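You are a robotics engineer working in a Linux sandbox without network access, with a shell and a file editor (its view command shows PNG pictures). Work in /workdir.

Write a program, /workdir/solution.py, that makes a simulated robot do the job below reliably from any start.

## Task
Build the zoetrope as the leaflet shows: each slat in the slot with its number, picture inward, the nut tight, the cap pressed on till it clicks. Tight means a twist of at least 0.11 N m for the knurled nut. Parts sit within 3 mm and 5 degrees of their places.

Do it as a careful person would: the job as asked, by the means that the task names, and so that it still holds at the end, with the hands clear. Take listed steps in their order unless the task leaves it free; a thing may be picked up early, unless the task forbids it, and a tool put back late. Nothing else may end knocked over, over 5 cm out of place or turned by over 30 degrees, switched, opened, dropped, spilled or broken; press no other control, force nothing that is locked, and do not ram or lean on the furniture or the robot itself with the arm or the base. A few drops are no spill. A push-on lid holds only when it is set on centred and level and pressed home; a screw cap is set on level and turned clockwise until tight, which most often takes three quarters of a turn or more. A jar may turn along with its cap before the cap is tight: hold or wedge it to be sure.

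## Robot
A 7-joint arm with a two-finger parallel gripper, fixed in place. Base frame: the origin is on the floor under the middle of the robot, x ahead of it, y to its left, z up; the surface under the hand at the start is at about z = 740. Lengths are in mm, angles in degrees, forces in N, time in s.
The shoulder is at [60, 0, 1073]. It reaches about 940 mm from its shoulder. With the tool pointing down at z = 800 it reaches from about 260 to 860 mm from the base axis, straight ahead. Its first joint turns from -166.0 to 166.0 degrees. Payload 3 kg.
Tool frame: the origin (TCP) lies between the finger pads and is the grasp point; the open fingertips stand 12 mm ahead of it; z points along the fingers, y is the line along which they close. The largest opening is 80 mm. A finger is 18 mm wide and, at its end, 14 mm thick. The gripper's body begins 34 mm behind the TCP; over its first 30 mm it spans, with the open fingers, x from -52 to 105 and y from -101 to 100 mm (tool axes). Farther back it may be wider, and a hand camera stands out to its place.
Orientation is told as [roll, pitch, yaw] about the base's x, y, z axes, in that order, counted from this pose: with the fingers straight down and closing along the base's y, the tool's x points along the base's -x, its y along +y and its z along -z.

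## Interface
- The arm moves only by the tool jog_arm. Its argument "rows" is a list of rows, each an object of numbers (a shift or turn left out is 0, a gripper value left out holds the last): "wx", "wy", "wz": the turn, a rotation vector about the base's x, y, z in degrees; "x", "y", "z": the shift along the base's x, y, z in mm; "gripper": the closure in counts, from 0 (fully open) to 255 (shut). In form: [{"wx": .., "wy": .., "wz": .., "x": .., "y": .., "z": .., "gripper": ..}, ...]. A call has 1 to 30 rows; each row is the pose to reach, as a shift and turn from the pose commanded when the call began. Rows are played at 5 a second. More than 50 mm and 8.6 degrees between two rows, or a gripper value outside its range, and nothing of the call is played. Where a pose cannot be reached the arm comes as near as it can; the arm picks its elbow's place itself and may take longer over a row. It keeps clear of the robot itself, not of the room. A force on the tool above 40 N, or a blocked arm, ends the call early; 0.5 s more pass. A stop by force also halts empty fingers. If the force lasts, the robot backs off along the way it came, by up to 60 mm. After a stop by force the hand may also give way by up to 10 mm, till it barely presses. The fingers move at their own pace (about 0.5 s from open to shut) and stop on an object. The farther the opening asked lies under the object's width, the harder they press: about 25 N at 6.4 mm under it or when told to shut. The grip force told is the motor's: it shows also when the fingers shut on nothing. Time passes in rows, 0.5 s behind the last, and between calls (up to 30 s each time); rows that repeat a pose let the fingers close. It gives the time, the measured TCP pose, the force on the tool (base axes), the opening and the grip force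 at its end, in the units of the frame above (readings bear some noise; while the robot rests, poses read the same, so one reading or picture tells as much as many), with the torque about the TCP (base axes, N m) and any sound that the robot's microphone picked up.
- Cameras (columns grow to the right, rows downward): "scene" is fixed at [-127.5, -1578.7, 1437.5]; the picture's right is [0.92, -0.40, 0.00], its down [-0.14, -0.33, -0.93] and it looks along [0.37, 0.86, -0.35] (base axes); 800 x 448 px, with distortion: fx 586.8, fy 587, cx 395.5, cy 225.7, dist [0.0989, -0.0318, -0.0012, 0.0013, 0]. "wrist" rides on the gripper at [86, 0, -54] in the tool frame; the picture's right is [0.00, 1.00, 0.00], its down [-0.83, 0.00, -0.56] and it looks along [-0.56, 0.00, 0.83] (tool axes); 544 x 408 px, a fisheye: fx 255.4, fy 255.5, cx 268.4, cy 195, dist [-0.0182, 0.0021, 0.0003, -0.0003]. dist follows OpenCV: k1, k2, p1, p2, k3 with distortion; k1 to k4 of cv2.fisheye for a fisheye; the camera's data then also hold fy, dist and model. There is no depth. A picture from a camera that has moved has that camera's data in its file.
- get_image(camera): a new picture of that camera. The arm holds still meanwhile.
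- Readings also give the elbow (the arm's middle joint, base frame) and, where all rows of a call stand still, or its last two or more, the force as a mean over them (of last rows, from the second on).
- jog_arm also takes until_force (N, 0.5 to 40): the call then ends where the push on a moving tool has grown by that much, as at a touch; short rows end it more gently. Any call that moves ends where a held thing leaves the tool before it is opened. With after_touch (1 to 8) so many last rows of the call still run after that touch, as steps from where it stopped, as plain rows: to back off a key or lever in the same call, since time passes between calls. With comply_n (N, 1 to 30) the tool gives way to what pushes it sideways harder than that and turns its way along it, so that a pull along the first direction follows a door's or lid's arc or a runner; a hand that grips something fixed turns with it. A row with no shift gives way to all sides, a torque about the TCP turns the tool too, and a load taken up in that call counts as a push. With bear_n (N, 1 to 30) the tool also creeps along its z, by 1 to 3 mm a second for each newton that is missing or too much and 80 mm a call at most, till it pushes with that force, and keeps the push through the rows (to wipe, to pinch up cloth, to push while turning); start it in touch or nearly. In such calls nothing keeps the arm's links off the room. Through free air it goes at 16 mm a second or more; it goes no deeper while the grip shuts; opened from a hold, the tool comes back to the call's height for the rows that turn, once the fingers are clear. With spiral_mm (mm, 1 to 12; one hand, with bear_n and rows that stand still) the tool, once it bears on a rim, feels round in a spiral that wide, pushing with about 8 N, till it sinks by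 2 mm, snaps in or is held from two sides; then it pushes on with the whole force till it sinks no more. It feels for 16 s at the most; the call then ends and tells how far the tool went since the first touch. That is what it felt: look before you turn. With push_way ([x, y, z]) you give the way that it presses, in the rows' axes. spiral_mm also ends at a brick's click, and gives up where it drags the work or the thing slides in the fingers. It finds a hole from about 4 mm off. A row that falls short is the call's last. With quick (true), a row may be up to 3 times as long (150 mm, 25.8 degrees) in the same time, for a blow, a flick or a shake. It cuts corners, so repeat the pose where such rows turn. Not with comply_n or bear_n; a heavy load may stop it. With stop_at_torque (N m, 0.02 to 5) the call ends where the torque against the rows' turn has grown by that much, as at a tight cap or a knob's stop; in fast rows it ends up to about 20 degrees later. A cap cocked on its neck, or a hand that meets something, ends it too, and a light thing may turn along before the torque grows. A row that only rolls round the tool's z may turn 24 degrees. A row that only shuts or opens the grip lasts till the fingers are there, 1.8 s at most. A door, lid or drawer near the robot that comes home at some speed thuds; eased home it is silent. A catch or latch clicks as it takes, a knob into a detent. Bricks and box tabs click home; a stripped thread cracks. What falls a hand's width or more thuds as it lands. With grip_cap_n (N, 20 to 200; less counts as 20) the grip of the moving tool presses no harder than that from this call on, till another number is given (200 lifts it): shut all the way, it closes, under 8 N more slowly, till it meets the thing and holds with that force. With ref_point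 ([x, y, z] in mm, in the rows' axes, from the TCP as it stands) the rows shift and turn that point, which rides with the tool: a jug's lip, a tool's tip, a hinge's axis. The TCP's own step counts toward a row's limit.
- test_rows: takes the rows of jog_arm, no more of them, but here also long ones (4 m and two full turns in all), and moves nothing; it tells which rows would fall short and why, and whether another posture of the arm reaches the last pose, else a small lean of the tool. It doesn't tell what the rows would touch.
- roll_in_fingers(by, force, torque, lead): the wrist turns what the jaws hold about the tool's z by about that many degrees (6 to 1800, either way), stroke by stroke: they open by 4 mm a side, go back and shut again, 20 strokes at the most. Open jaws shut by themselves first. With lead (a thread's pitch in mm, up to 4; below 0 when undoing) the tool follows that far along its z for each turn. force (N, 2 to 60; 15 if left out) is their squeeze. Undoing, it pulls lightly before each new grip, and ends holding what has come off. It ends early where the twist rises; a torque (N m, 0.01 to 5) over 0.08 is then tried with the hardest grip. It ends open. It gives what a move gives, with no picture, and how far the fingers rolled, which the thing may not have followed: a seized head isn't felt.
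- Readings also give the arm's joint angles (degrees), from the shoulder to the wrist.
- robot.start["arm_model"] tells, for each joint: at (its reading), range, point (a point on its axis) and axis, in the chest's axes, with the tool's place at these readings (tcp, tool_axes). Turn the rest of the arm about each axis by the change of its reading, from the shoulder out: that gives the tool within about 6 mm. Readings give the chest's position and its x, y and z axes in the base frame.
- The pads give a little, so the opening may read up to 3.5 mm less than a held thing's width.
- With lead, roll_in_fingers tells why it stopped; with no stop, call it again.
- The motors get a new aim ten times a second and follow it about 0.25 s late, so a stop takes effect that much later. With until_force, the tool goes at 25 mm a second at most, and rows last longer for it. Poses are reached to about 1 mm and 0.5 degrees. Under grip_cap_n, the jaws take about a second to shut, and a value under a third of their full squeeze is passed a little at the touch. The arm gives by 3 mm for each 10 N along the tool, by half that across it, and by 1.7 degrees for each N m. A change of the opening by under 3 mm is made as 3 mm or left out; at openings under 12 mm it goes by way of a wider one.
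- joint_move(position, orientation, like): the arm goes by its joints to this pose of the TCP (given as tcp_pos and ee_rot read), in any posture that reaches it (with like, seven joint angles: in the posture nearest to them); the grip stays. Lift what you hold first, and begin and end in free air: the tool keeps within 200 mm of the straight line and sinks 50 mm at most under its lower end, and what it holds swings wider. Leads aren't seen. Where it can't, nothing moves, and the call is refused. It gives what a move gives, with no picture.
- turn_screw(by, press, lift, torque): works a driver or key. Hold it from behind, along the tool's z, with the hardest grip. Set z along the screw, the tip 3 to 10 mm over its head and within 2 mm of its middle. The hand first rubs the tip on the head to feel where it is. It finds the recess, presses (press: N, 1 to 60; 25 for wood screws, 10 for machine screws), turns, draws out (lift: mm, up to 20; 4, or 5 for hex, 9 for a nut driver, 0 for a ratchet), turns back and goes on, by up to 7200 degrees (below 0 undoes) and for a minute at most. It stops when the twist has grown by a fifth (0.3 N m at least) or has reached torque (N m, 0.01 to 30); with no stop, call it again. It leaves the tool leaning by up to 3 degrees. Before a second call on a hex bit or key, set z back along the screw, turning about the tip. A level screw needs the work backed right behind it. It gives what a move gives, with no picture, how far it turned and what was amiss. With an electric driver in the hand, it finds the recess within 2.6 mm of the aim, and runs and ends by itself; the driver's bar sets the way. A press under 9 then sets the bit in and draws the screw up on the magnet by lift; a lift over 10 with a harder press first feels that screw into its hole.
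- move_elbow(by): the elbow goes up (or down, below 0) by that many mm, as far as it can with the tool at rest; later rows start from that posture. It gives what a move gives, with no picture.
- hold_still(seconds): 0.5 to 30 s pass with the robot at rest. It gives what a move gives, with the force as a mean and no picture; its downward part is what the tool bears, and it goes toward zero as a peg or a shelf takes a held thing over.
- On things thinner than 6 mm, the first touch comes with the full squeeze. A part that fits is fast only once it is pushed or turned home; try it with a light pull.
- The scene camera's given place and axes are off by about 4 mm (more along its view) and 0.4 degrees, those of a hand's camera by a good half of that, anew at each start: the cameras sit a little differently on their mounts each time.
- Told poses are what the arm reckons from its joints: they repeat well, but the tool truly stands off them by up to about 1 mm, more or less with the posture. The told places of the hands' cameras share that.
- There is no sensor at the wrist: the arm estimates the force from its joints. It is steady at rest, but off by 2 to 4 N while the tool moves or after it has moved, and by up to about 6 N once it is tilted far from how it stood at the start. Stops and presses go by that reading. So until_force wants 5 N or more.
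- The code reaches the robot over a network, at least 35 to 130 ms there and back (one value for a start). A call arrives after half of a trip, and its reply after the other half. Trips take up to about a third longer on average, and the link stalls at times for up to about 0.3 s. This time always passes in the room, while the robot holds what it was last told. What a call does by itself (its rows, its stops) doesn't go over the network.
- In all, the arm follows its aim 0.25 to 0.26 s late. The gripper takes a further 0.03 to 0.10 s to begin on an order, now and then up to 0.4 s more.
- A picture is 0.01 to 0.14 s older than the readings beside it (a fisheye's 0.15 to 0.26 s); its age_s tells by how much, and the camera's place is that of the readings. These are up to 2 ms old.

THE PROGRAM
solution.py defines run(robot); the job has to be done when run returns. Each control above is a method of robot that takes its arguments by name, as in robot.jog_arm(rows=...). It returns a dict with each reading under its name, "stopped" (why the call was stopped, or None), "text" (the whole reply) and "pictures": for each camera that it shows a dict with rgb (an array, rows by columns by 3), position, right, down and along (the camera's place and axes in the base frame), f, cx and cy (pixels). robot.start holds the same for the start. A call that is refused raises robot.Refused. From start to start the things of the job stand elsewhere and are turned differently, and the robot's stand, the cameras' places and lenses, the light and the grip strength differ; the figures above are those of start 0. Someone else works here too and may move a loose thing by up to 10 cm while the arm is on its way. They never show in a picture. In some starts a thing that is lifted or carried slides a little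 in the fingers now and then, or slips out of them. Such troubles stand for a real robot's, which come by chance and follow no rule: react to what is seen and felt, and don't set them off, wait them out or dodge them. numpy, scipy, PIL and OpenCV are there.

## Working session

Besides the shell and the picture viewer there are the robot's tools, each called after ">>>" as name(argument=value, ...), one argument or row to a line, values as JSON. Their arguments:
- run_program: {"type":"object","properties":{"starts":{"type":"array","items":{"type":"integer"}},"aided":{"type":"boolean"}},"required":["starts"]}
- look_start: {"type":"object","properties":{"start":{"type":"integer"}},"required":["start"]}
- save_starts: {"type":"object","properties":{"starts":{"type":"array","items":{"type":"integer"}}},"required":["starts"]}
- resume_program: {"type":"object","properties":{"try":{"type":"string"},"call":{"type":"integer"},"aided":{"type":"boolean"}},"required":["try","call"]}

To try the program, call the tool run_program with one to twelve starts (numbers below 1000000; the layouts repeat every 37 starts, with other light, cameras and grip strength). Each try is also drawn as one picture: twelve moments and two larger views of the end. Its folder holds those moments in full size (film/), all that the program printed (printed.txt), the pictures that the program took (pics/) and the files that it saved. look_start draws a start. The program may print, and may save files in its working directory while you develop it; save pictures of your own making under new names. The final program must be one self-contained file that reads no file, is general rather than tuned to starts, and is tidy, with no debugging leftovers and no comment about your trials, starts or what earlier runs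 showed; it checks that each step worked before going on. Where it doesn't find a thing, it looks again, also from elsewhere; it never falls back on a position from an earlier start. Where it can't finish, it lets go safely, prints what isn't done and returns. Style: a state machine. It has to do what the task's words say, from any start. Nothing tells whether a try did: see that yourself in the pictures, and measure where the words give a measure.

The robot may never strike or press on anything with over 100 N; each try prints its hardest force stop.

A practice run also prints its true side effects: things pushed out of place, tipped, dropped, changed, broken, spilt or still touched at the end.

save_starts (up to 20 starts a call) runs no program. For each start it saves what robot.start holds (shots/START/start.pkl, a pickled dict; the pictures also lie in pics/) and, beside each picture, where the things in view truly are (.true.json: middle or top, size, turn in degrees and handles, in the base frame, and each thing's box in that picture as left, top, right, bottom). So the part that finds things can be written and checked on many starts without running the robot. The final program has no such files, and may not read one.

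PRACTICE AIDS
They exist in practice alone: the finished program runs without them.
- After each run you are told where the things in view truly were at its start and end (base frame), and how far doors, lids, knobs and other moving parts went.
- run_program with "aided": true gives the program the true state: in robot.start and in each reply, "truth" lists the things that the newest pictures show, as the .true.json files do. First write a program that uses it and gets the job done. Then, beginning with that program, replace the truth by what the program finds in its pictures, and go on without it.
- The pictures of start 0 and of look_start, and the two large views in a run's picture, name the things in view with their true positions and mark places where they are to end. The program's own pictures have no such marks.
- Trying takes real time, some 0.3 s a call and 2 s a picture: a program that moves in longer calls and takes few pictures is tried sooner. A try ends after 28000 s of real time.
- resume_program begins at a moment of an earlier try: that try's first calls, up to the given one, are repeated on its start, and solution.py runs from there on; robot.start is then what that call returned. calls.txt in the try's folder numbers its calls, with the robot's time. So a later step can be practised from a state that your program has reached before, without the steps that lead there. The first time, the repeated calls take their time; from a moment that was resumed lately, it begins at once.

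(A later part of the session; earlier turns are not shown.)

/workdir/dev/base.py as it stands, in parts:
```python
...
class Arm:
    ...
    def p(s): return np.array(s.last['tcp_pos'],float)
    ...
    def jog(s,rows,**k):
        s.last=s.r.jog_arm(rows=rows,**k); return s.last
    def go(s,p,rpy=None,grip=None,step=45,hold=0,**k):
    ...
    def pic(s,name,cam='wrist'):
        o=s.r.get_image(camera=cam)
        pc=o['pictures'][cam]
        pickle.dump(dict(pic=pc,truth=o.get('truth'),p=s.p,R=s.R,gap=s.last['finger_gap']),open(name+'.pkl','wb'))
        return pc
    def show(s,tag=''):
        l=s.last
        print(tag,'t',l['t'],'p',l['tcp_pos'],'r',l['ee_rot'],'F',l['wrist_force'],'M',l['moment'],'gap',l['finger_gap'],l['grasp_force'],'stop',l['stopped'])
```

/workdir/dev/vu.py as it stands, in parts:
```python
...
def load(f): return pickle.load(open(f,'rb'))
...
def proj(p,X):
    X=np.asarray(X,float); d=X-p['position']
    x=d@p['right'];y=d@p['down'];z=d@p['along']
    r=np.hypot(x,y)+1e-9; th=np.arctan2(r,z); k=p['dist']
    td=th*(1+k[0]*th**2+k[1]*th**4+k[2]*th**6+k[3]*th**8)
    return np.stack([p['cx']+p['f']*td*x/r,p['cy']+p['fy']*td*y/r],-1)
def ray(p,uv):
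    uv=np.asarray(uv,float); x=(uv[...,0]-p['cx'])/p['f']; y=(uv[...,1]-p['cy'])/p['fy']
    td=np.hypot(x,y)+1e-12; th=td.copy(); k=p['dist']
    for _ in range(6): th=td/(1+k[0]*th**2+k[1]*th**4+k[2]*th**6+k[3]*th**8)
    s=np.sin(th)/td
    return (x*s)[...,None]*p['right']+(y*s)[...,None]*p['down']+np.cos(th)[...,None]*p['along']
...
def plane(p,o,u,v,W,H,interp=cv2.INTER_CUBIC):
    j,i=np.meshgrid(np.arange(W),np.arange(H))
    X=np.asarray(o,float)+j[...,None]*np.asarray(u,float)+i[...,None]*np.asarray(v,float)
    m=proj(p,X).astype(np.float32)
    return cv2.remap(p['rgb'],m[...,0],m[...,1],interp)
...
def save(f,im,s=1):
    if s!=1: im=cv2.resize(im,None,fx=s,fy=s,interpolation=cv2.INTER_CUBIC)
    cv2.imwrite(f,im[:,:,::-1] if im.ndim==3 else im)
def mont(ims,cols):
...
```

View /workdir/tmp/a.png

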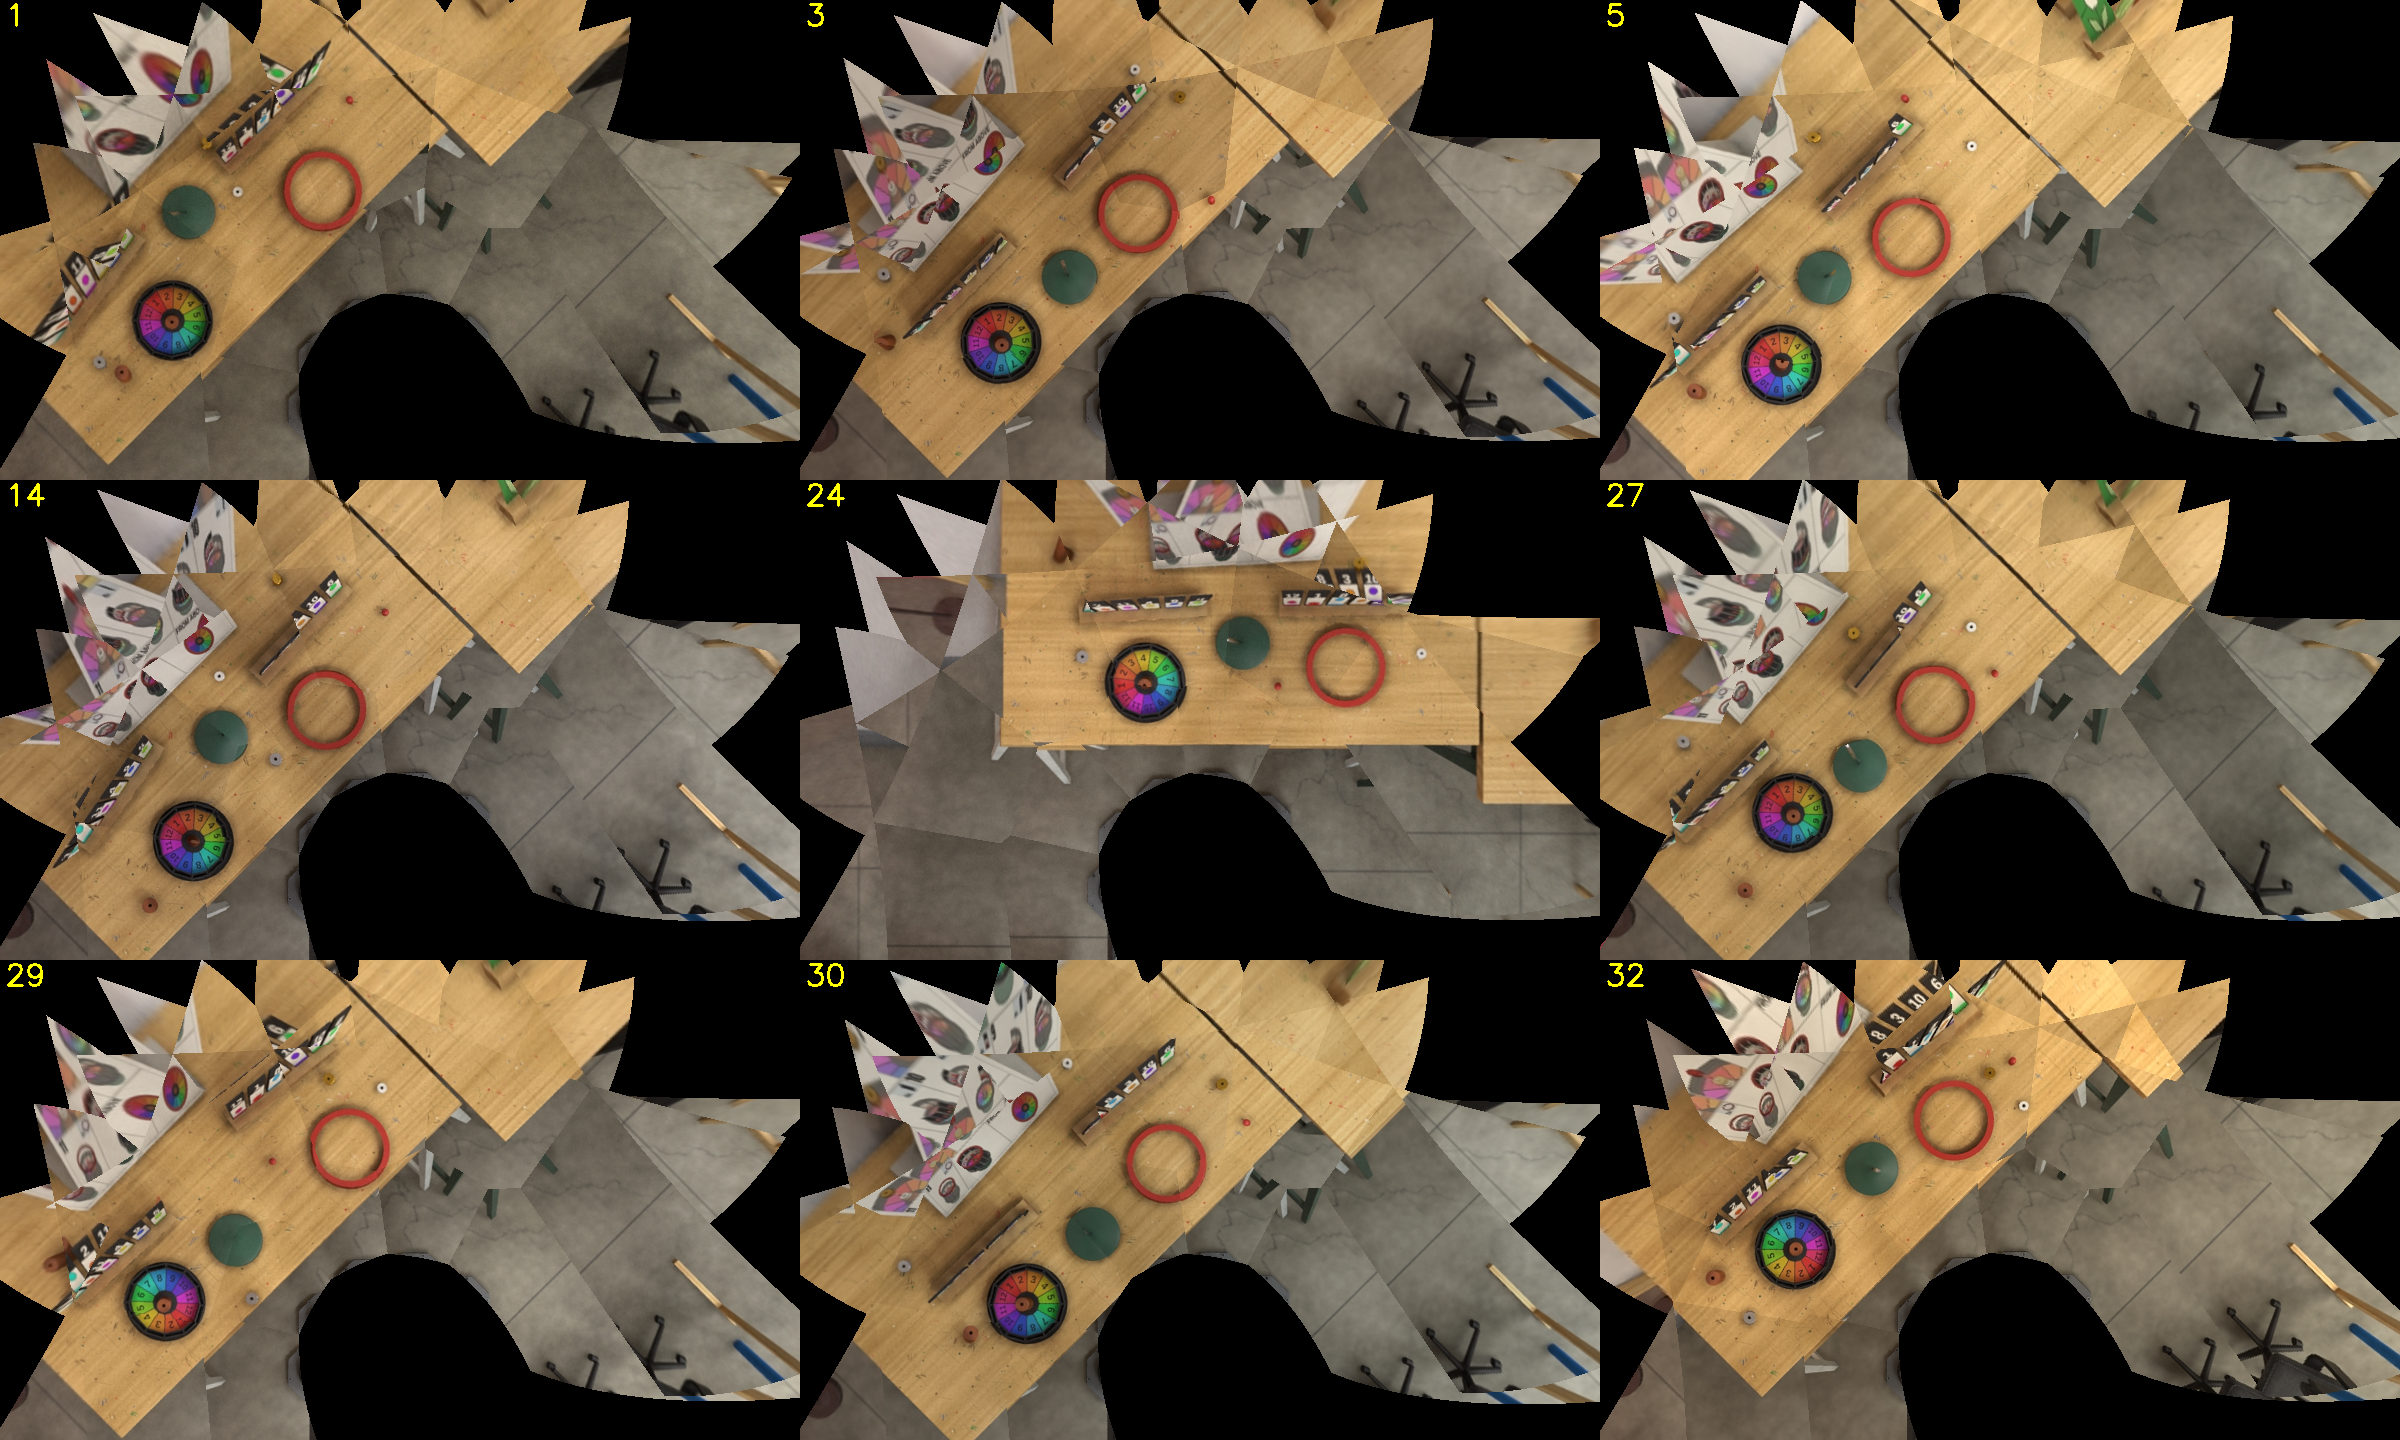

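```bash
cd /workdir; cat dev/base.py > solution.py; cat >> solution.py <<'E'
def run(robot):
    a=Arm(robot)
    a.go([463,12,1000]); 
    for x,y in [(15,0),(24,0),(32,0),(42,0),(52,0),(60,0),(-15,0),(-24,0),(-32,0),(-45,0),(-60,0),(-75,0),(-90,0),(-100,0),(-110,0),(-86,20),(-86,30),(-60,20),(40,30),(0,80),(0,104),(24,80)]:
        a.go([463-x,12-y,900]); a.go([463-x,12-y,862])
        p0=a.p
        o=a.jog([dict(z=-2.*i) for i in range(1,30)],until_force=5)
        if not o['stopped']: o=a.jog([dict(z=-1.*i) for i in range(1,25)],until_force=5)
        print('tool x',-x,'y',y,'hit at %.1f'%(877-a.p[2]),a.p[:2],o['wrist_force'],o['stopped'])
        a.go([463-x,12-y,900])
    a.go([463,12,1100])
    for i,yaw in enumerate([-115,-70,-25,65]):
        o=robot.joint_move(position=[200,-740,1130],orientation=[0,0,yaw],like=[-80,40,0,60,0,80,-80-yaw]); a.last=o; print(o['t'],o['joint angles'])
        a.pic('h%d'%i,'scene')
E
```

```text
(no output)
```

>>> run_program(
  starts=[0],
)

```text
start 0: the program ran to its end; ended at 246 s after 109 calls; force stops 0; side effects: none; picture: runs/011_start0/film.png
truly, at the start (base frame, mm): iron foot middle [463.0, 12.0, 809.0], turned 15.0 degrees; wooden column middle [498.0, 369.0, 758.0], turned -89.0 degrees; thrust bearing middle [677.0, 202.0, 745.0], turned 76.0 degrees; slotted drum disk middle [396.0, 229.0, 757.0], turned -88.0 degrees; nylon collar middle [635.0, -464.0, 744.0], turned -85.0 degrees; picture slat middle [554.0, -214.0, 794.0], turned -84.0 degrees; picture slat middle [565.0, 363.0, 794.0], turned -90.0 degrees; picture slat middle [564.0, -317.0, 794.0], turned -84.0 degrees; picture slat middle [565.0, 259.0, 794.0], turned -90.0 degrees; picture slat middle [565.0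, 155.0, 794.0], turned -90.0 degrees; picture slat middle [575.0, -421.0, 794.0], turned -84.0 degrees; picture slat middle [565.0, 415.0, 794.0], turned -90.0 degrees; picture slat middle [559.0, -266.0, 794.0], turned -84.0 degrees; picture slat middle [565.0, 207.0, 794.0], turned -90.0 degrees; picture slat middle [570.0, -369.0, 794.0], turned -84.0 degrees; picture slat middle [565.0, 311.0, 794.0], turned -90.0 degrees
truly, at the end (base frame, mm): iron foot middle [463.0, 12.0, 809.0], turned 15.0 degrees; wooden column middle [498.0, 369.0, 758.0], turned -89.0 degrees; slotted drum disk middle [396.0, 229.0, 757.0], turned -88.0 degrees; nylon collar middle [635.0, -464.0, 744.0], turned -85.0 degrees; picture slat middle [554.0, -214.0, 794.0], turned -84.0 degrees; picture slat middle [565.0, 363.0, 794.0], turned -90.0 degrees; picture slat middle [564.0, -317.0, 794.0], turned -84.0 degrees; picture slat middle [565.0, 259.0, 794.0], turned -90.0 degrees; picture slat middle [565.0, 155.0, 794.0], turned -90.0 degrees; picture slat middle [575.0, -421.0, 794.0], turned -84.0 degrees; picture slat middle [565.0, 415.0, 794.0], turned -90.0 degrees; picture slat middle [559.0, -266.0, 794.0], turned -84.0 degrees; picture slat middle [565.0, 207.0, 794.0], turned -90.0 degrees; picture slat middle [570.0, -369.0, 794.0], turned -84.0 degrees; picture slat middle [565.0, 311.0, 794.0], turned -90.0 degrees; picture slat middle [548.0, -162.0, 794.0], turned -84.0 degrees
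tool changed by as much as was asked; the commanded pose now lies on the row's line, as far along as the tool got
tool x 32 y 0 hit at 85.9 [494.9  12.2] [-0.5, 0.8, 0.1] stopped in row 17: the force on the tool changed by as much as was asked; the commanded pose now lies on the row's line, as far along as the tool got
tool x 45 y 0 hit at 80.9 [508.4  11.6] [-1.1, 0.1, -0.1] stopped in row 12: the force on the tool changed by as much as was asked; the commanded pose now lies on the row's line, as far along as the tool got
tool x 60 y 0 hit at 75.6 [522.2  11.7] [0.0, -0.3, 0.8] stopped in row 5: the force on the tool changed by as much as was asked; the commanded pose now lies on the row's line, as far along as the tool got
tool x 75 y 0 hit at 61.7 [537.9  11.5] [0.1, 0.7, -0.6] stopped in row 26: the force on the tool changed by as much as was asked; the commanded pose now lies on the row's line, as far along as the tool got
tool x 90 y 0 hit at 51.3 [553.   11.6] [-0.5, 0.6, 1.0] stopped in row 20: the force on the tool changed by as much as was asked; the commanded pose now lies on the row's line, as far along as the tool got
tool x 100 y 0 hit at 53.2 [563.6  11.6] [-0.7, -0.4, 1.6] stopped in row 21: the force on the tool changed by as much as was asked; the commanded pose now lies on the row's line, as far along as the tool got
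tool x 110 y 0 hit at 70.1 [574.4  12.4] [-0.9, -0.4, 0.2] stopped in row 29: the force on the tool changed by as much as was asked; the commanded pose now lies on the row's line, as far along as the tool got
tool x 86 y 20 hit at 96.3 [549.7  -7.9] [0.5, 1.2, 0.0] None
tool x 86 y 30 hit at 96.7 [549.5 -18.1] [-1.4, 1.4, 0.1] None
tool x 60 y 20 hit at 96.5 [523.   -7.9] [-0.2, 0.4, -0.3] None
tool x -40 y 30 hit at 97.0 [423.2 -18.4] [-0.8, 0.4, -0.3] None
tool x 0 y 80 hit at 33.8 [464.  -67.7] [-0.3, 0.4, -0.5] stopped in row 12: the force on the tool changed by as much as was asked; the commanded pose now lies on the row's line, as far along as the tool got
tool x 0 y 104 hit at 71.7 [462.7 -92.9] [-0.7, 0.2, 0.1] stopped in row 29: the force on the tool changed by as much as was asked; the commanded pose now lies on the row's line, as far along as the tool got
tool x -24 y 80 hit at 97.1 [438.6 -67.5] [-0.1, 1.2, 0.0] None
238.7 [-77.8, 47.4, -3.7, 38.4, 2.7, 94.3, 35.0]
240.7 [-79.7, 47.8, 1.0, 37.6, -0.8, 94.6, -9.2]
242.7 [-79.0, 47.4, -0.5, 38.3, 0.3, 94.3, -54.4]
245.7 [-80.4, 46.7, 2.7, 39.7, -2.1, 93.4, -143.8]
```

```bash
cd /workdir; cut -c1-70 runs/011_start0/printed.txt | head -11; cd dev; python3 -c "
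from vu import *
ims=[]
for i in range(4):
    d=load('../runs/011_start0/h%d.pkl'%i); s=d['pic']
    X=d['p']+[0,0,110]-s['position']; u=int(s['cx']+s['f']*(X@s['right'])/(X@s['along'])); v=int(s['cy']+s['f']*(X@s['down'])/(X@s['along']))
    ims.append(s['rgb'][max(0,v-140):v+100,u-110:u+110]); print(X@s['along']/s['f'])
save('../tmp/a.png',mont(ims,4),2.3)
"
```

```text
tool x -15 y 0 hit at 33.7 [448.9  12. ] [-1.1, 0.2, 0.9] stopped in r
tool x -24 y 0 hit at 89.3 [439.   11.6] [-1.1, 1.2, 0.1] stopped in r
tool x -32 y 0 hit at 44.5 [431.5  12.2] [-1.0, 1.9, 0.3] stopped in r
tool x -42 y 0 hit at 44.7 [421.1  12.1] [-0.6, 0.4, 2.1] stopped in r
tool x -52 y 0 hit at 44.5 [410.4  12.3] [-0.7, 0.0, 0.7] stopped in r
tool x -60 y 0 hit at 97.2 [402.6  12.2] [-0.8, 1.4, -0.3] None
tool x 15 y 0 hit at 33.8 [477.6  12.7] [-0.9, 0.2, 0.7] stopped in ro
tool x 24 y 0 hit at 88.3 [487.4  12. ] [-0.4, 0.9, 1.5] stopped in ro
tool x 32 y 0 hit at 85.9 [494.9  12.2] [-0.5, 0.8, 0.1] stopped in ro
tool x 45 y 0 hit at 80.9 [508.4  11.6] [-1.1, 0.1, -0.1] stopped in r
tool x 60 y 0 hit at 75.6 [522.2  11.7] [0.0, -0.3, 0.8] stopped in ro
1.5521910020449898
1.552639331970007
1.5533786980231765
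1.5524592024539878
```

View /workdir/tmp/a.png

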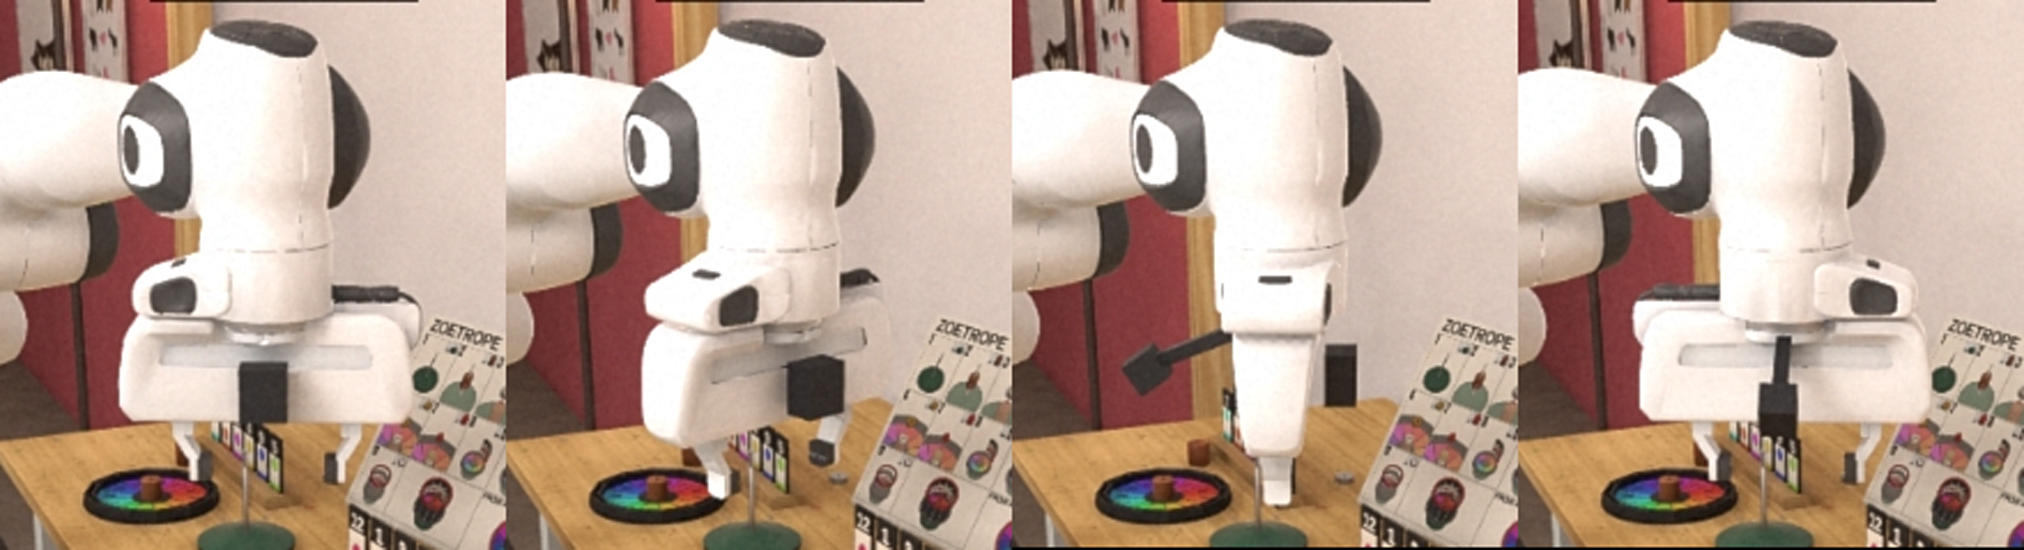

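```bash
cd /workdir
cd dev; cat > cal.py <<'E'
from vu import *
from scipy.spatial.transform import Rotation as Rot
from scipy.optimize import least_squares
import sys,time
def corr(p,x):
    C=np.stack([p['right'],p['down'],p['along']],1)
    q=dict(p); q['position']=p['position']+C@x[:3]
    C=C@Rot.from_rotvec(x[3:6],degrees=True).as_matrix()
    q['right'],q['down'],q['along']=C.T
    return q
def valid(p,m):
    return (m[...,1]>3)&(m[...,1]<250)&(np.hypot(m[...,0]-p['cx'],m[...,1]-p['cy'])<240)
def tracks(P,c,z,half,res,search,region=None):
    n=int(2*half/res); g=(np.arange(n)-n/2)*res
    X=np.stack([c[0]+g[:,None]+0*g,c[1]+g[None]+0*g[:,None],np.full((n,n),z)],-1)
    I=[];V=[]
    for p in P:
        m=proj(p,X).astype(np.float32)
        im=cv2.remap(np.log(p['rgb'].astype(np.float32).mean(2)+8),m[...,0],m[...,1],cv2.INTER_CUBIC)
        I.append(cv2.GaussianBlur(im,(0,0),1.2/res)-cv2.GaussianBlur(im,(0,0),5/res))
        v=valid(p,m)&(np.linalg.norm(X-p['position'],axis=-1)<1.7*(p['position'][2]-z))
        V.append(cv2.erode(v.astype(np.uint8),np.ones((25,25)))>0)
    h=int(12/res); s=int(search/res)+1; out=[]
    for a in range(len(P)):
        mk=V[a].copy()
        if region is not None: mk&=region(np.hypot(X[...,0]-c[0],X[...,1]-c[1]))
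        mk[:h+s]=mk[-h-s-1:]=0; mk[:,:h+s]=mk[:,-h-s-1:]=0
        f=cv2.goodFeaturesToTrack(I[a],150,0.002,14/res,mask=mk.astype(np.uint8),blockSize=7)
        if f is None: continue
        for u,v in f[:,0].astype(int):
            T=I[a][v-h:v+h+1,u-h:u+h+1]
            for b in range(a+1,len(P)):
                if not V[b][v,u]: continue
                r=cv2.matchTemplate(I[b][v-h-s:v+h+s+1,u-h-s:u+h+s+1],T,cv2.TM_CCOEFF_NORMED)
                _,sc,_,(i,j)=cv2.minMaxLoc(r)
                if sc<0.75 or min(i,j)==0 or max(i,j)==2*s: continue
                gx=np.array([r[j,i+1]-r[j,i-1],r[j+1,i]-r[j-1,i]])/2
                xy=(r[j+1,i+1]+r[j-1,i-1]-r[j+1,i-1]-r[j-1,i+1])/4
                H=np.array([[r[j,i+1]+r[j,i-1]-2*sc,xy],[xy,r[j+1,i]+r[j-1,i]-2*sc]])
                if np.linalg.eigvalsh(-H)[0]<0.02*res**2: continue
                d=np.array([i-s,j-s])-np.linalg.solve(H,gx)
                out.append((a,b,*proj(P[a],X[v,u]),*proj(P[b],X[v,u]+[d[1]*res,d[0]*res,0])))
    return np.array(out)
def calib(P,c,z0,half,region,verbose=True,x=None):
    x=np.zeros(9) if x is None else x
    for search,fs in [(11,1.0),(3,0.3)]:
        M=tracks([corr(p,x) for p in P],c,z0+x[6],half,1.0,search,region)
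        ia=M[:,0].astype(int); ib=M[:,1].astype(int)
        def W(x,idx,uv):
            o=np.zeros((len(M),2))
            for k,p in enumerate(P):
                u=idx==k
                if not u.any(): continue
                q=corr(p,x); d=ray(q,uv[u]); n=np.array([x[7]/1000,x[8]/1000,1])
                t=((np.array([c[0],c[1],z0+x[6]])-q['position'])@n)/(d@n)
                o[u]=(q['position']+d*t[:,None])[:,:2]
            return o
        def f(x): return np.r_[(W(x,ia,M[:,2:4])-W(x,ib,M[:,4:6])).ravel(),x/[30,30,30,3,3,3,30,10,10]]
        r=least_squares(f,x,loss='cauchy',f_scale=fs); x=r.x
    e=r.fun[:-9].reshape(-1,2)
    if verbose: 
        C=np.array([[0,1,0],[-.8268,0,-.5625],[-.5625,0,.8268]]).T
        print(len(M),'t_tool',(C@x[:3]).round(2),'rot',x[3:6].round(2),'z',round(z0+x[6],2),x[7:].round(1),'med',np.median(np.abs(e)).round(2))
    return x,M,e
if __name__=='__main__':
  T=load('../data/T.pkl')
  for s in map(int,sys.argv[1:]):
    P=[load(f'../data/{s}/c{i}.pkl')['pic'] for i in range(8)]
    c=T[s]['slotted drum disk'][0]['centre']
    t=time.time()
    print(s)
    x,M,e=calib(P,c,740,260,lambda r:r>125)
    x,M,e=calib(P,c,745,110,lambda r:(r>35)&(r<68))
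    calib(P[:6],c,745,110,lambda r:(r>35)&(r<68))
E
python3 cal.py 0 1 2 3 10 24
```

```text
0
710 t_tool [ 1.3   2.23 -1.19] rot [-0.26 -0.13  0.05] z 739.17 [-0.6 -0.7] med 0.17
767 t_tool [ 1.21  1.85 -1.26] rot [-0.24 -0.03  0.06] z 745.48 [-0.7  0.4] med 0.1
424 t_tool [ 1.27  3.02 -9.25] rot [-0.23 -0.45  0.62] z 753.28 [-1.4  0.1] med 0.09
1
589 t_tool [-0.18 -0.95  2.08] rot [-0.32  0.05 -0.07] z 739.15 [-1.6  2.1] med 0.22
837 t_tool [ 0.01 -1.33  1.86] rot [-0.34  0.2  -0.23] z 745.5 [-2.6  2.8] med 0.13
429 t_tool [-0.16 -4.42 -0.07] rot [-0.32  1.37 -1.98] z 747.51 [-2.6  2.6] med 0.14
2
521 t_tool [-2.19  0.27  2.42] rot [-0.05  0.42  0.03] z 739.26 [-1.5  0.8] med 0.24
848 t_tool [-1.81 -0.54  1.99] rot [-0.1   0.67 -0.14] z 745.68 [-0.7  2.2] med 0.16
416 t_tool [ -1.97  -0.82 -59.91] rot [-0.04  0.74 -0.17] z 807.23 [-0.   1.1] med 0.12
3
746 t_tool [ 4.7   1.06 -0.93] rot [0.14 0.07 0.04] z 739.54 [-0.7 -1.8] med 0.22
701 t_tool [ 5.08  0.71 -0.82] rot [0.06 0.17 0.01] z 745.73 [-1.4 -1.5] med 0.11
383 t_tool [5.25 0.59 7.74] rot [ 0.05  0.22 -0.1 ] z 736.92 [-1.5 -1.9] med 0.07
10
659 t_tool [-2.43  0.48  4.79] rot [-0.44  0.07  0.24] z 740.02 [-2.1 -0.4] med 0.35
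806 t_tool [-2.29 -0.44  4.93] rot [-0.46  0.23  0.47] z 746.2 [-1.3  0.4] med 0.16
423 t_tool [-2.7  -9.13 -1.03] rot [-0.48  3.65 -4.59] z 752.32 [-2.1 -0.7] med 0.17
24
614 t_tool [ 1.56 -0.23 -3.  ] rot [-0.13  0.47 -0.7 ] z 739.52 [-3.6  2.3] med 0.28
846 t_tool [ 1.47 -3.43 -3.59] rot [-0.07  1.51 -1.91] z 745.76 [-2.7  5.6] med 0.13
464 t_tool [ 1.4  -4.28  7.45] rot [-0.06  1.84 -2.42] z 734.65 [-2.5  2.4] med 0.12
```

```bash
cd /workdir/dev; cat > m1.py <<'E'
from cal import *
P=[load(f'../data/0/c{i}.pkl')['pic'] for i in range(8)]
x,_,_=calib(P,[396,229],745,110,lambda r:(r>35)&(r<68))
np.save('../tmp/x0.npy',x)
L=lambda n: corr(load('../runs/005_start0/'+n+'.pkl')['pic'],x)
g=lambda im:np.clip(255*(im/110.)**0.8,0,255).astype(np.uint8)
# height of rim top by photo-consistency
A=[L('disk2'),L('disk0'),L('disk1'),L('slat0')]
for z in np.arange(752,768,1.):
    ims=[plane(p,[500,300,z],[0,-.25,0],[-.25,0,0],560,110).astype(float).mean(2) for p in A[:3]]
    ims=[cv2.GaussianBlur(i,(0,0),2)-cv2.GaussianBlur(i,(0,0),8) for i in ims]
    print(z,[round(np.corrcoef(ims[0][20:90,150:400].ravel(),i[20:90,150:400].ravel())[0,1],3) for i in ims[1:]])
ims=[g(plane(p,[505,289,762],[0,-.1,0],[-.1,0,0],1200,400)) for p in A]
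for im in ims:
    for k in range(0,400,50): im[k,::10]=255; cv2.putText(im,str(505-396-k//10),(0,k),0,.5,(255,0,0))
    for k in range(0,1200,100): im[::10,k]=255
save('../tmp/a.png',mont(ims[:3],1))
E
python3 m1.py
```

```text
767 t_tool [ 1.21  1.85 -1.26] rot [-0.24 -0.03  0.06] z 745.48 [-0.7  0.4] med 0.1
752.0 [np.float64(0.904), np.float64(0.047)]
753.0 [np.float64(0.914), np.float64(0.374)]
754.0 [np.float64(0.927), np.float64(0.561)]
755.0 [np.float64(0.933), np.float64(0.483)]
756.0 [np.float64(0.93), np.float64(0.242)]
757.0 [np.float64(0.918), np.float64(-0.03)]
758.0 [np.float64(0.898), np.float64(-0.225)]
759.0 [np.float64(0.874), np.float64(-0.29)]
760.0 [np.float64(0.844), np.float64(-0.235)]
761.0 [np.float64(0.796), np.float64(-0.067)]
762.0 [np.float64(0.732), np.float64(0.198)]
763.0 [np.float64(0.669), np.float64(0.425)]
764.0 [np.float64(0.614), np.float64(0.432)]
765.0 [np.float64(0.542), np.float64(0.169)]
766.0 [np.float64(0.47), np.float64(-0.229)]
767.0 [np.float64(0.405), np.float64(-0.498)]
```

View /workdir/tmp/a.png

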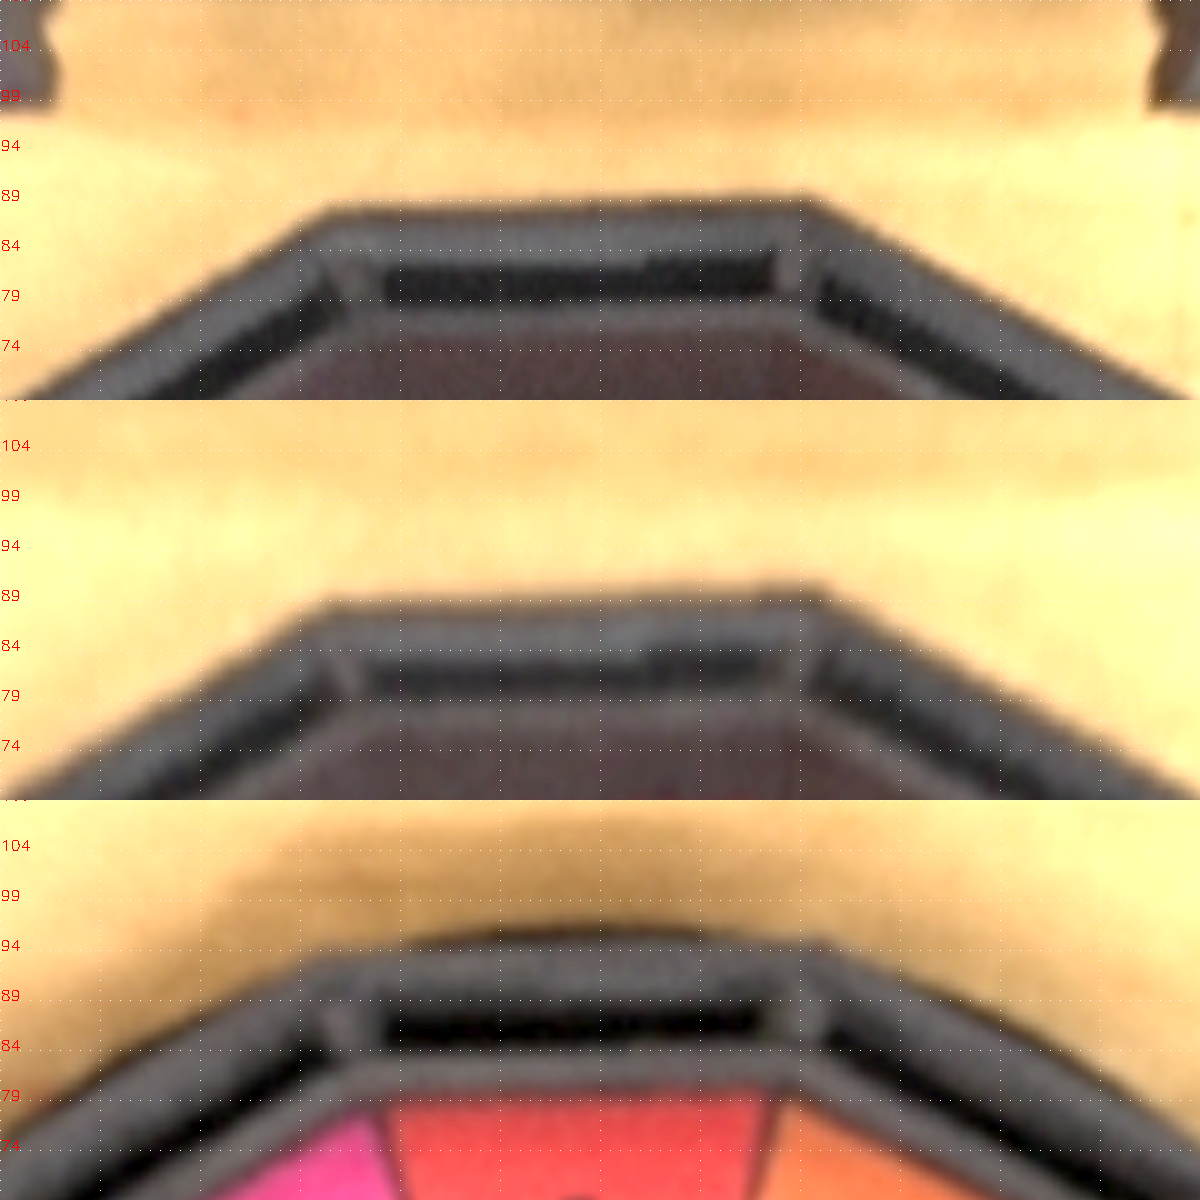

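```bash
cd /workdir; cat dev/base.py > solution.py; cat >> solution.py <<'E'
def run(robot):
    a=Arm(robot)
    a.last=robot.joint_move(position=[450,229,900],orientation=[0,0,0],like=[30,0,0,140,0,35,30]); a.show('jm')
    c=np.array([450,229,900.])
    for d in [(0,0,0),(0,0,0),(0.3,0,0),(0.3,0,0),(0,0.5,0),(0,0,-1),(0,0,-10),(0,0,-10),(10,0,0),(0,0,0),(0,0,0)]:
        c+=d; a.jog([dict(x=d[0],y=d[1],z=d[2])]); print(d,(a.p-c).round(1),a.last['ee_rot'],a.last['t'])
    for i in range(2):
        a.last=robot.hold_still(seconds=0.5); print('hold',(a.p-c).round(1),a.last['ee_rot'],a.last['wrist_force'],a.last['t'])
    for k in range(3):
        c+=[0,0,-10]; a.jog([dict(z=-2.*i) for i in [1,2,3,4,5,5,5,5]]); print('slow',(a.p-c).round(1),a.last['ee_rot'])
    for k in range(3):
        c+=[0,0,10]; a.jog([dict(z=2.*i) for i in [1,2,3,4,5]],until_force=8); print('uf',(a.p-c).round(1),a.last['ee_rot'])
    a.go([396+20,229,900],[0,0,0]); a.go([396-2,229,790],hold=3); a.pic('r0')
    a.go([396-20,229,790],hold=3); a.pic('r1')
    a.go([396-20,229,900])
    a.last=robot.joint_move(position=[700,-300,1000],orientation=[0,0,155],like=[-25,40,0,60,0,80,-180]); a.show('jm'); print(a.last['joint angles'])
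    u=np.array([640,-300,0])/np.hypot(640,300)
    for lean in [0,20,35]:
      for r in range(780,900,4):
        d=np.array([60,0,756])+u*r-a.p; w=np.cross(u,[0,0,1])*lean
        o=robot.test_rows(rows=[dict(x=d[0],y=d[1],z=d[2],wx=w[0],wy=w[1],wz=0.)])
        if 'would fall short' in o: print(lean,r,o['text']); break
      else: print(lean,o['text'])
E
```

```text
(no output)
```

>>> run_program(
  starts=[0],
  aided=true,
)

```text
start 0: the program ran to its end; ended at 41 s after 83 calls; force stops 0; side effects: none; picture: runs/012_start0/film.png
truly, at the start (base frame, mm): iron foot middle [463.0, 12.0, 809.0], turned 15.0 degrees; wooden column middle [498.0, 369.0, 758.0], turned -89.0 degrees; thrust bearing middle [677.0, 202.0, 745.0], turned 76.0 degrees; slotted drum disk middle [396.0, 229.0, 757.0], turned -88.0 degrees; nylon collar middle [635.0, -464.0, 744.0], turned -85.0 degrees; picture slat middle [554.0, -214.0, 794.0], turned -84.0 degrees; picture slat middle [565.0, 363.0, 794.0], turned -90.0 degrees; picture slat middle [564.0, -317.0, 794.0], turned -84.0 degrees; picture slat middle [565.0, 259.0, 794.0], turned -90.0 degrees; picture slat middle [565.0, 155.0, 794.0], turned -90.0 degrees; picture slat middle [575.0, -421.0, 794.0], turned -84.0 degrees; picture slat middle [565.0, 415.0, 794.0], turned -90.0 degrees; picture slat middle [559.0, -266.0, 794.0], turned -84.0 degrees; picture slat middle [565.0, 207.0, 794.0], turned -90.0 degrees; picture slat middle [570.0, -369.0, 794.0], turned -84.0 degrees; picture slat middle [565.0, 311.0, 794.0], turned -90.0 degrees
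truly, at the end (base frame, mm): iron foot middle [463.0, 12.0, 809.0], turned 15.0 degrees; wooden column middle [498.0, 369.0, 758.0], turned -89.0 degrees; thrust bearing middle [677.0, 202.0, 745.0], turned 76.0 degrees; slotted drum disk middle [396.0, 229.0, 757.0], turned -88.0 degrees; nylon collar middle [635.0, -464.0, 744.0], turned -85.0 degrees; picture slat middle [554.0, -214.0, 794.0], turned -84.0 degrees; picture slat middle [565.0, 363.0, 794.0], turned -90.0 degrees; picture slat middle [564.0, -317.0, 794.0], turned -84.0 degrees; picture slat middle [565.0, 259.0, 794.0], turned -90.0 degrees; picture slat middle [565.0, 155.0, 794.0], turned -90.0 degrees; picture slat middle [575.0, -421.0, 794.0], turned -84.0 degrees; picture slat middle [565.0, 415.0, 794.0], turned -90.0 degrees; picture slat middle [559.0, -266.0, 794.0], turned -84.0 degrees; picture slat middle [565.0, 207.0, 794.0], turned -90.0 degrees; picture slat middle [570.0, -369.0, 794.0], turned -84.0 degrees; picture slat middle [565.0, 311.0, 794.0], turned -90.0 degrees
jm t 1.4 p [449.8, 229.0, 900.4] r [0.0, 0.0, 0.0] F [-0.8, 0.3, 0.0] M [-0.04, -0.22, 0.03] gap 80.1 0.0 stop None
(0, 0, 0) [-0.3  0.1  0.3] [0.0, 0.0, 0.0] 2.2
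(0, 0, 0) [-0.2  0.1  0.4] [0.0, 0.0, 0.0] 3.0
(0.3, 0, 0) [-0.6  0.1  0.3] [0.0, 0.0, 0.0] 3.8
(0.3, 0, 0) [ 0.1 -0.1  0.2] [0.0, 0.0, 0.0] 4.6
(0, 0.5, 0) [ 0.1 -0.5  0.3] [0.0, 0.0, 0.0] 5.4
(0, 0, -1) [-0.5  0.2 -0.2] [0.0, 0.0, 0.0] 6.2
(0, 0, -10) [0.1 0.2 0.3] [0.0, 0.0, 0.0] 7.0
(0, 0, -10) [0.  0.3 0.1] [0.0, 0.0, 0.0] 7.8
(10, 0, 0) [ 0.1  0.  -0.2] [0.0, 0.0, 0.0] 8.6
(0, 0, 0) [ 0.   0.1 -0.4] [0.0, 0.0, 0.0] 9.4
(0, 0, 0) [ 0.1  0.1 -0.4] [0.0, 0.0, 0.0] 10.2
hold [ 0.   0.1 -0.4] [0.0, 0.0, 0.0] [-1.0, 0.9, -0.2] 11.3
hold [ 0.   0.1 -0.4] [0.0, 0.0, 0.0] [-1.1, 0.9, -0.2] 12.4
slow [ 0.6  0.2 -0.1] [0.0, 0.0, 0.0]
slow [ 0.3 -0.1 -0.2] [0.0, 0.0, 0.0]
slow [0.4 0.  0. ] [0.0, 0.0, 0.0]
uf [ 0.2 -0.1  0. ] [0.0, 0.0, 0.0]
uf [-0.2 -0.2  0. ] [0.0, 0.0, 0.0]
uf [-0.4 -0.4  0. ] [0.0, 0.0, 0.0]
jm t 35.2 p [700.1, -300.3, 1000.1] r [-0.2, 0.1, 154.8] F [-0.7, 1.3, -0.2] M [-0.28, 0.03, -0.06] gap 80.1 0.0 stop None
[-37.0, 32.7, 15.3, 83.6, -8.9, 64.8, -175.1]
0 804 would fall short: row 1 (row 1: the arm is stretched; short by 8.0 mm and 0.0 degrees; no clear posture reaches the last pose from here; it does with the tool turned by [-13.0, -27.0, 0.0] degrees about the base axes)
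20 860 would fall short: row 1 (row 1: the arm is stretched; short by 5.0 mm and 0.0 degrees; no clear posture reaches the last pose from here)
35 888 would fall short: row 1 (row 1: the arm is stretched; short by 8.0 mm and 1.0 degrees; no clear posture reaches the last pose from here)
```

```bash
cd /workdir/dev; cat > m2.py <<'E'
from cal import *
x=np.load('../tmp/x0.npy')
L=lambda n: corr(load('../runs/012_start0/'+n+'.pkl')['pic'],x)
g=lambda im:np.clip(255*(im/110.)**0.8,0,255).astype(np.uint8)
ims=[g(plane(p,[396-72,289,754.5],[0,-.1,0],[-.1,0,0],1200,350)) for p in [L('r0'),L('r1')]]
for im in ims:
    for k in range(30,350,50): im[k,::10]=255; cv2.putText(im,str(72+k//10),(0,k),0,.5,(255,0,0))
    for k in range(0,1200,100): im[::10,k]=255
L=lambda n: corr(load('../runs/005_start0/'+n+'.pkl')['pic'],x)
im=plane(L('slat4'),[605,200,759],[0,-.1,0],[-.1,0,0],1200,800)[200:600]
for k in range(0,400,50): im[k,::10]=255
ims.append(im)
save('../tmp/a.png',mont(ims,1))
E
python3 m2.py
```

```text
(no output)
```

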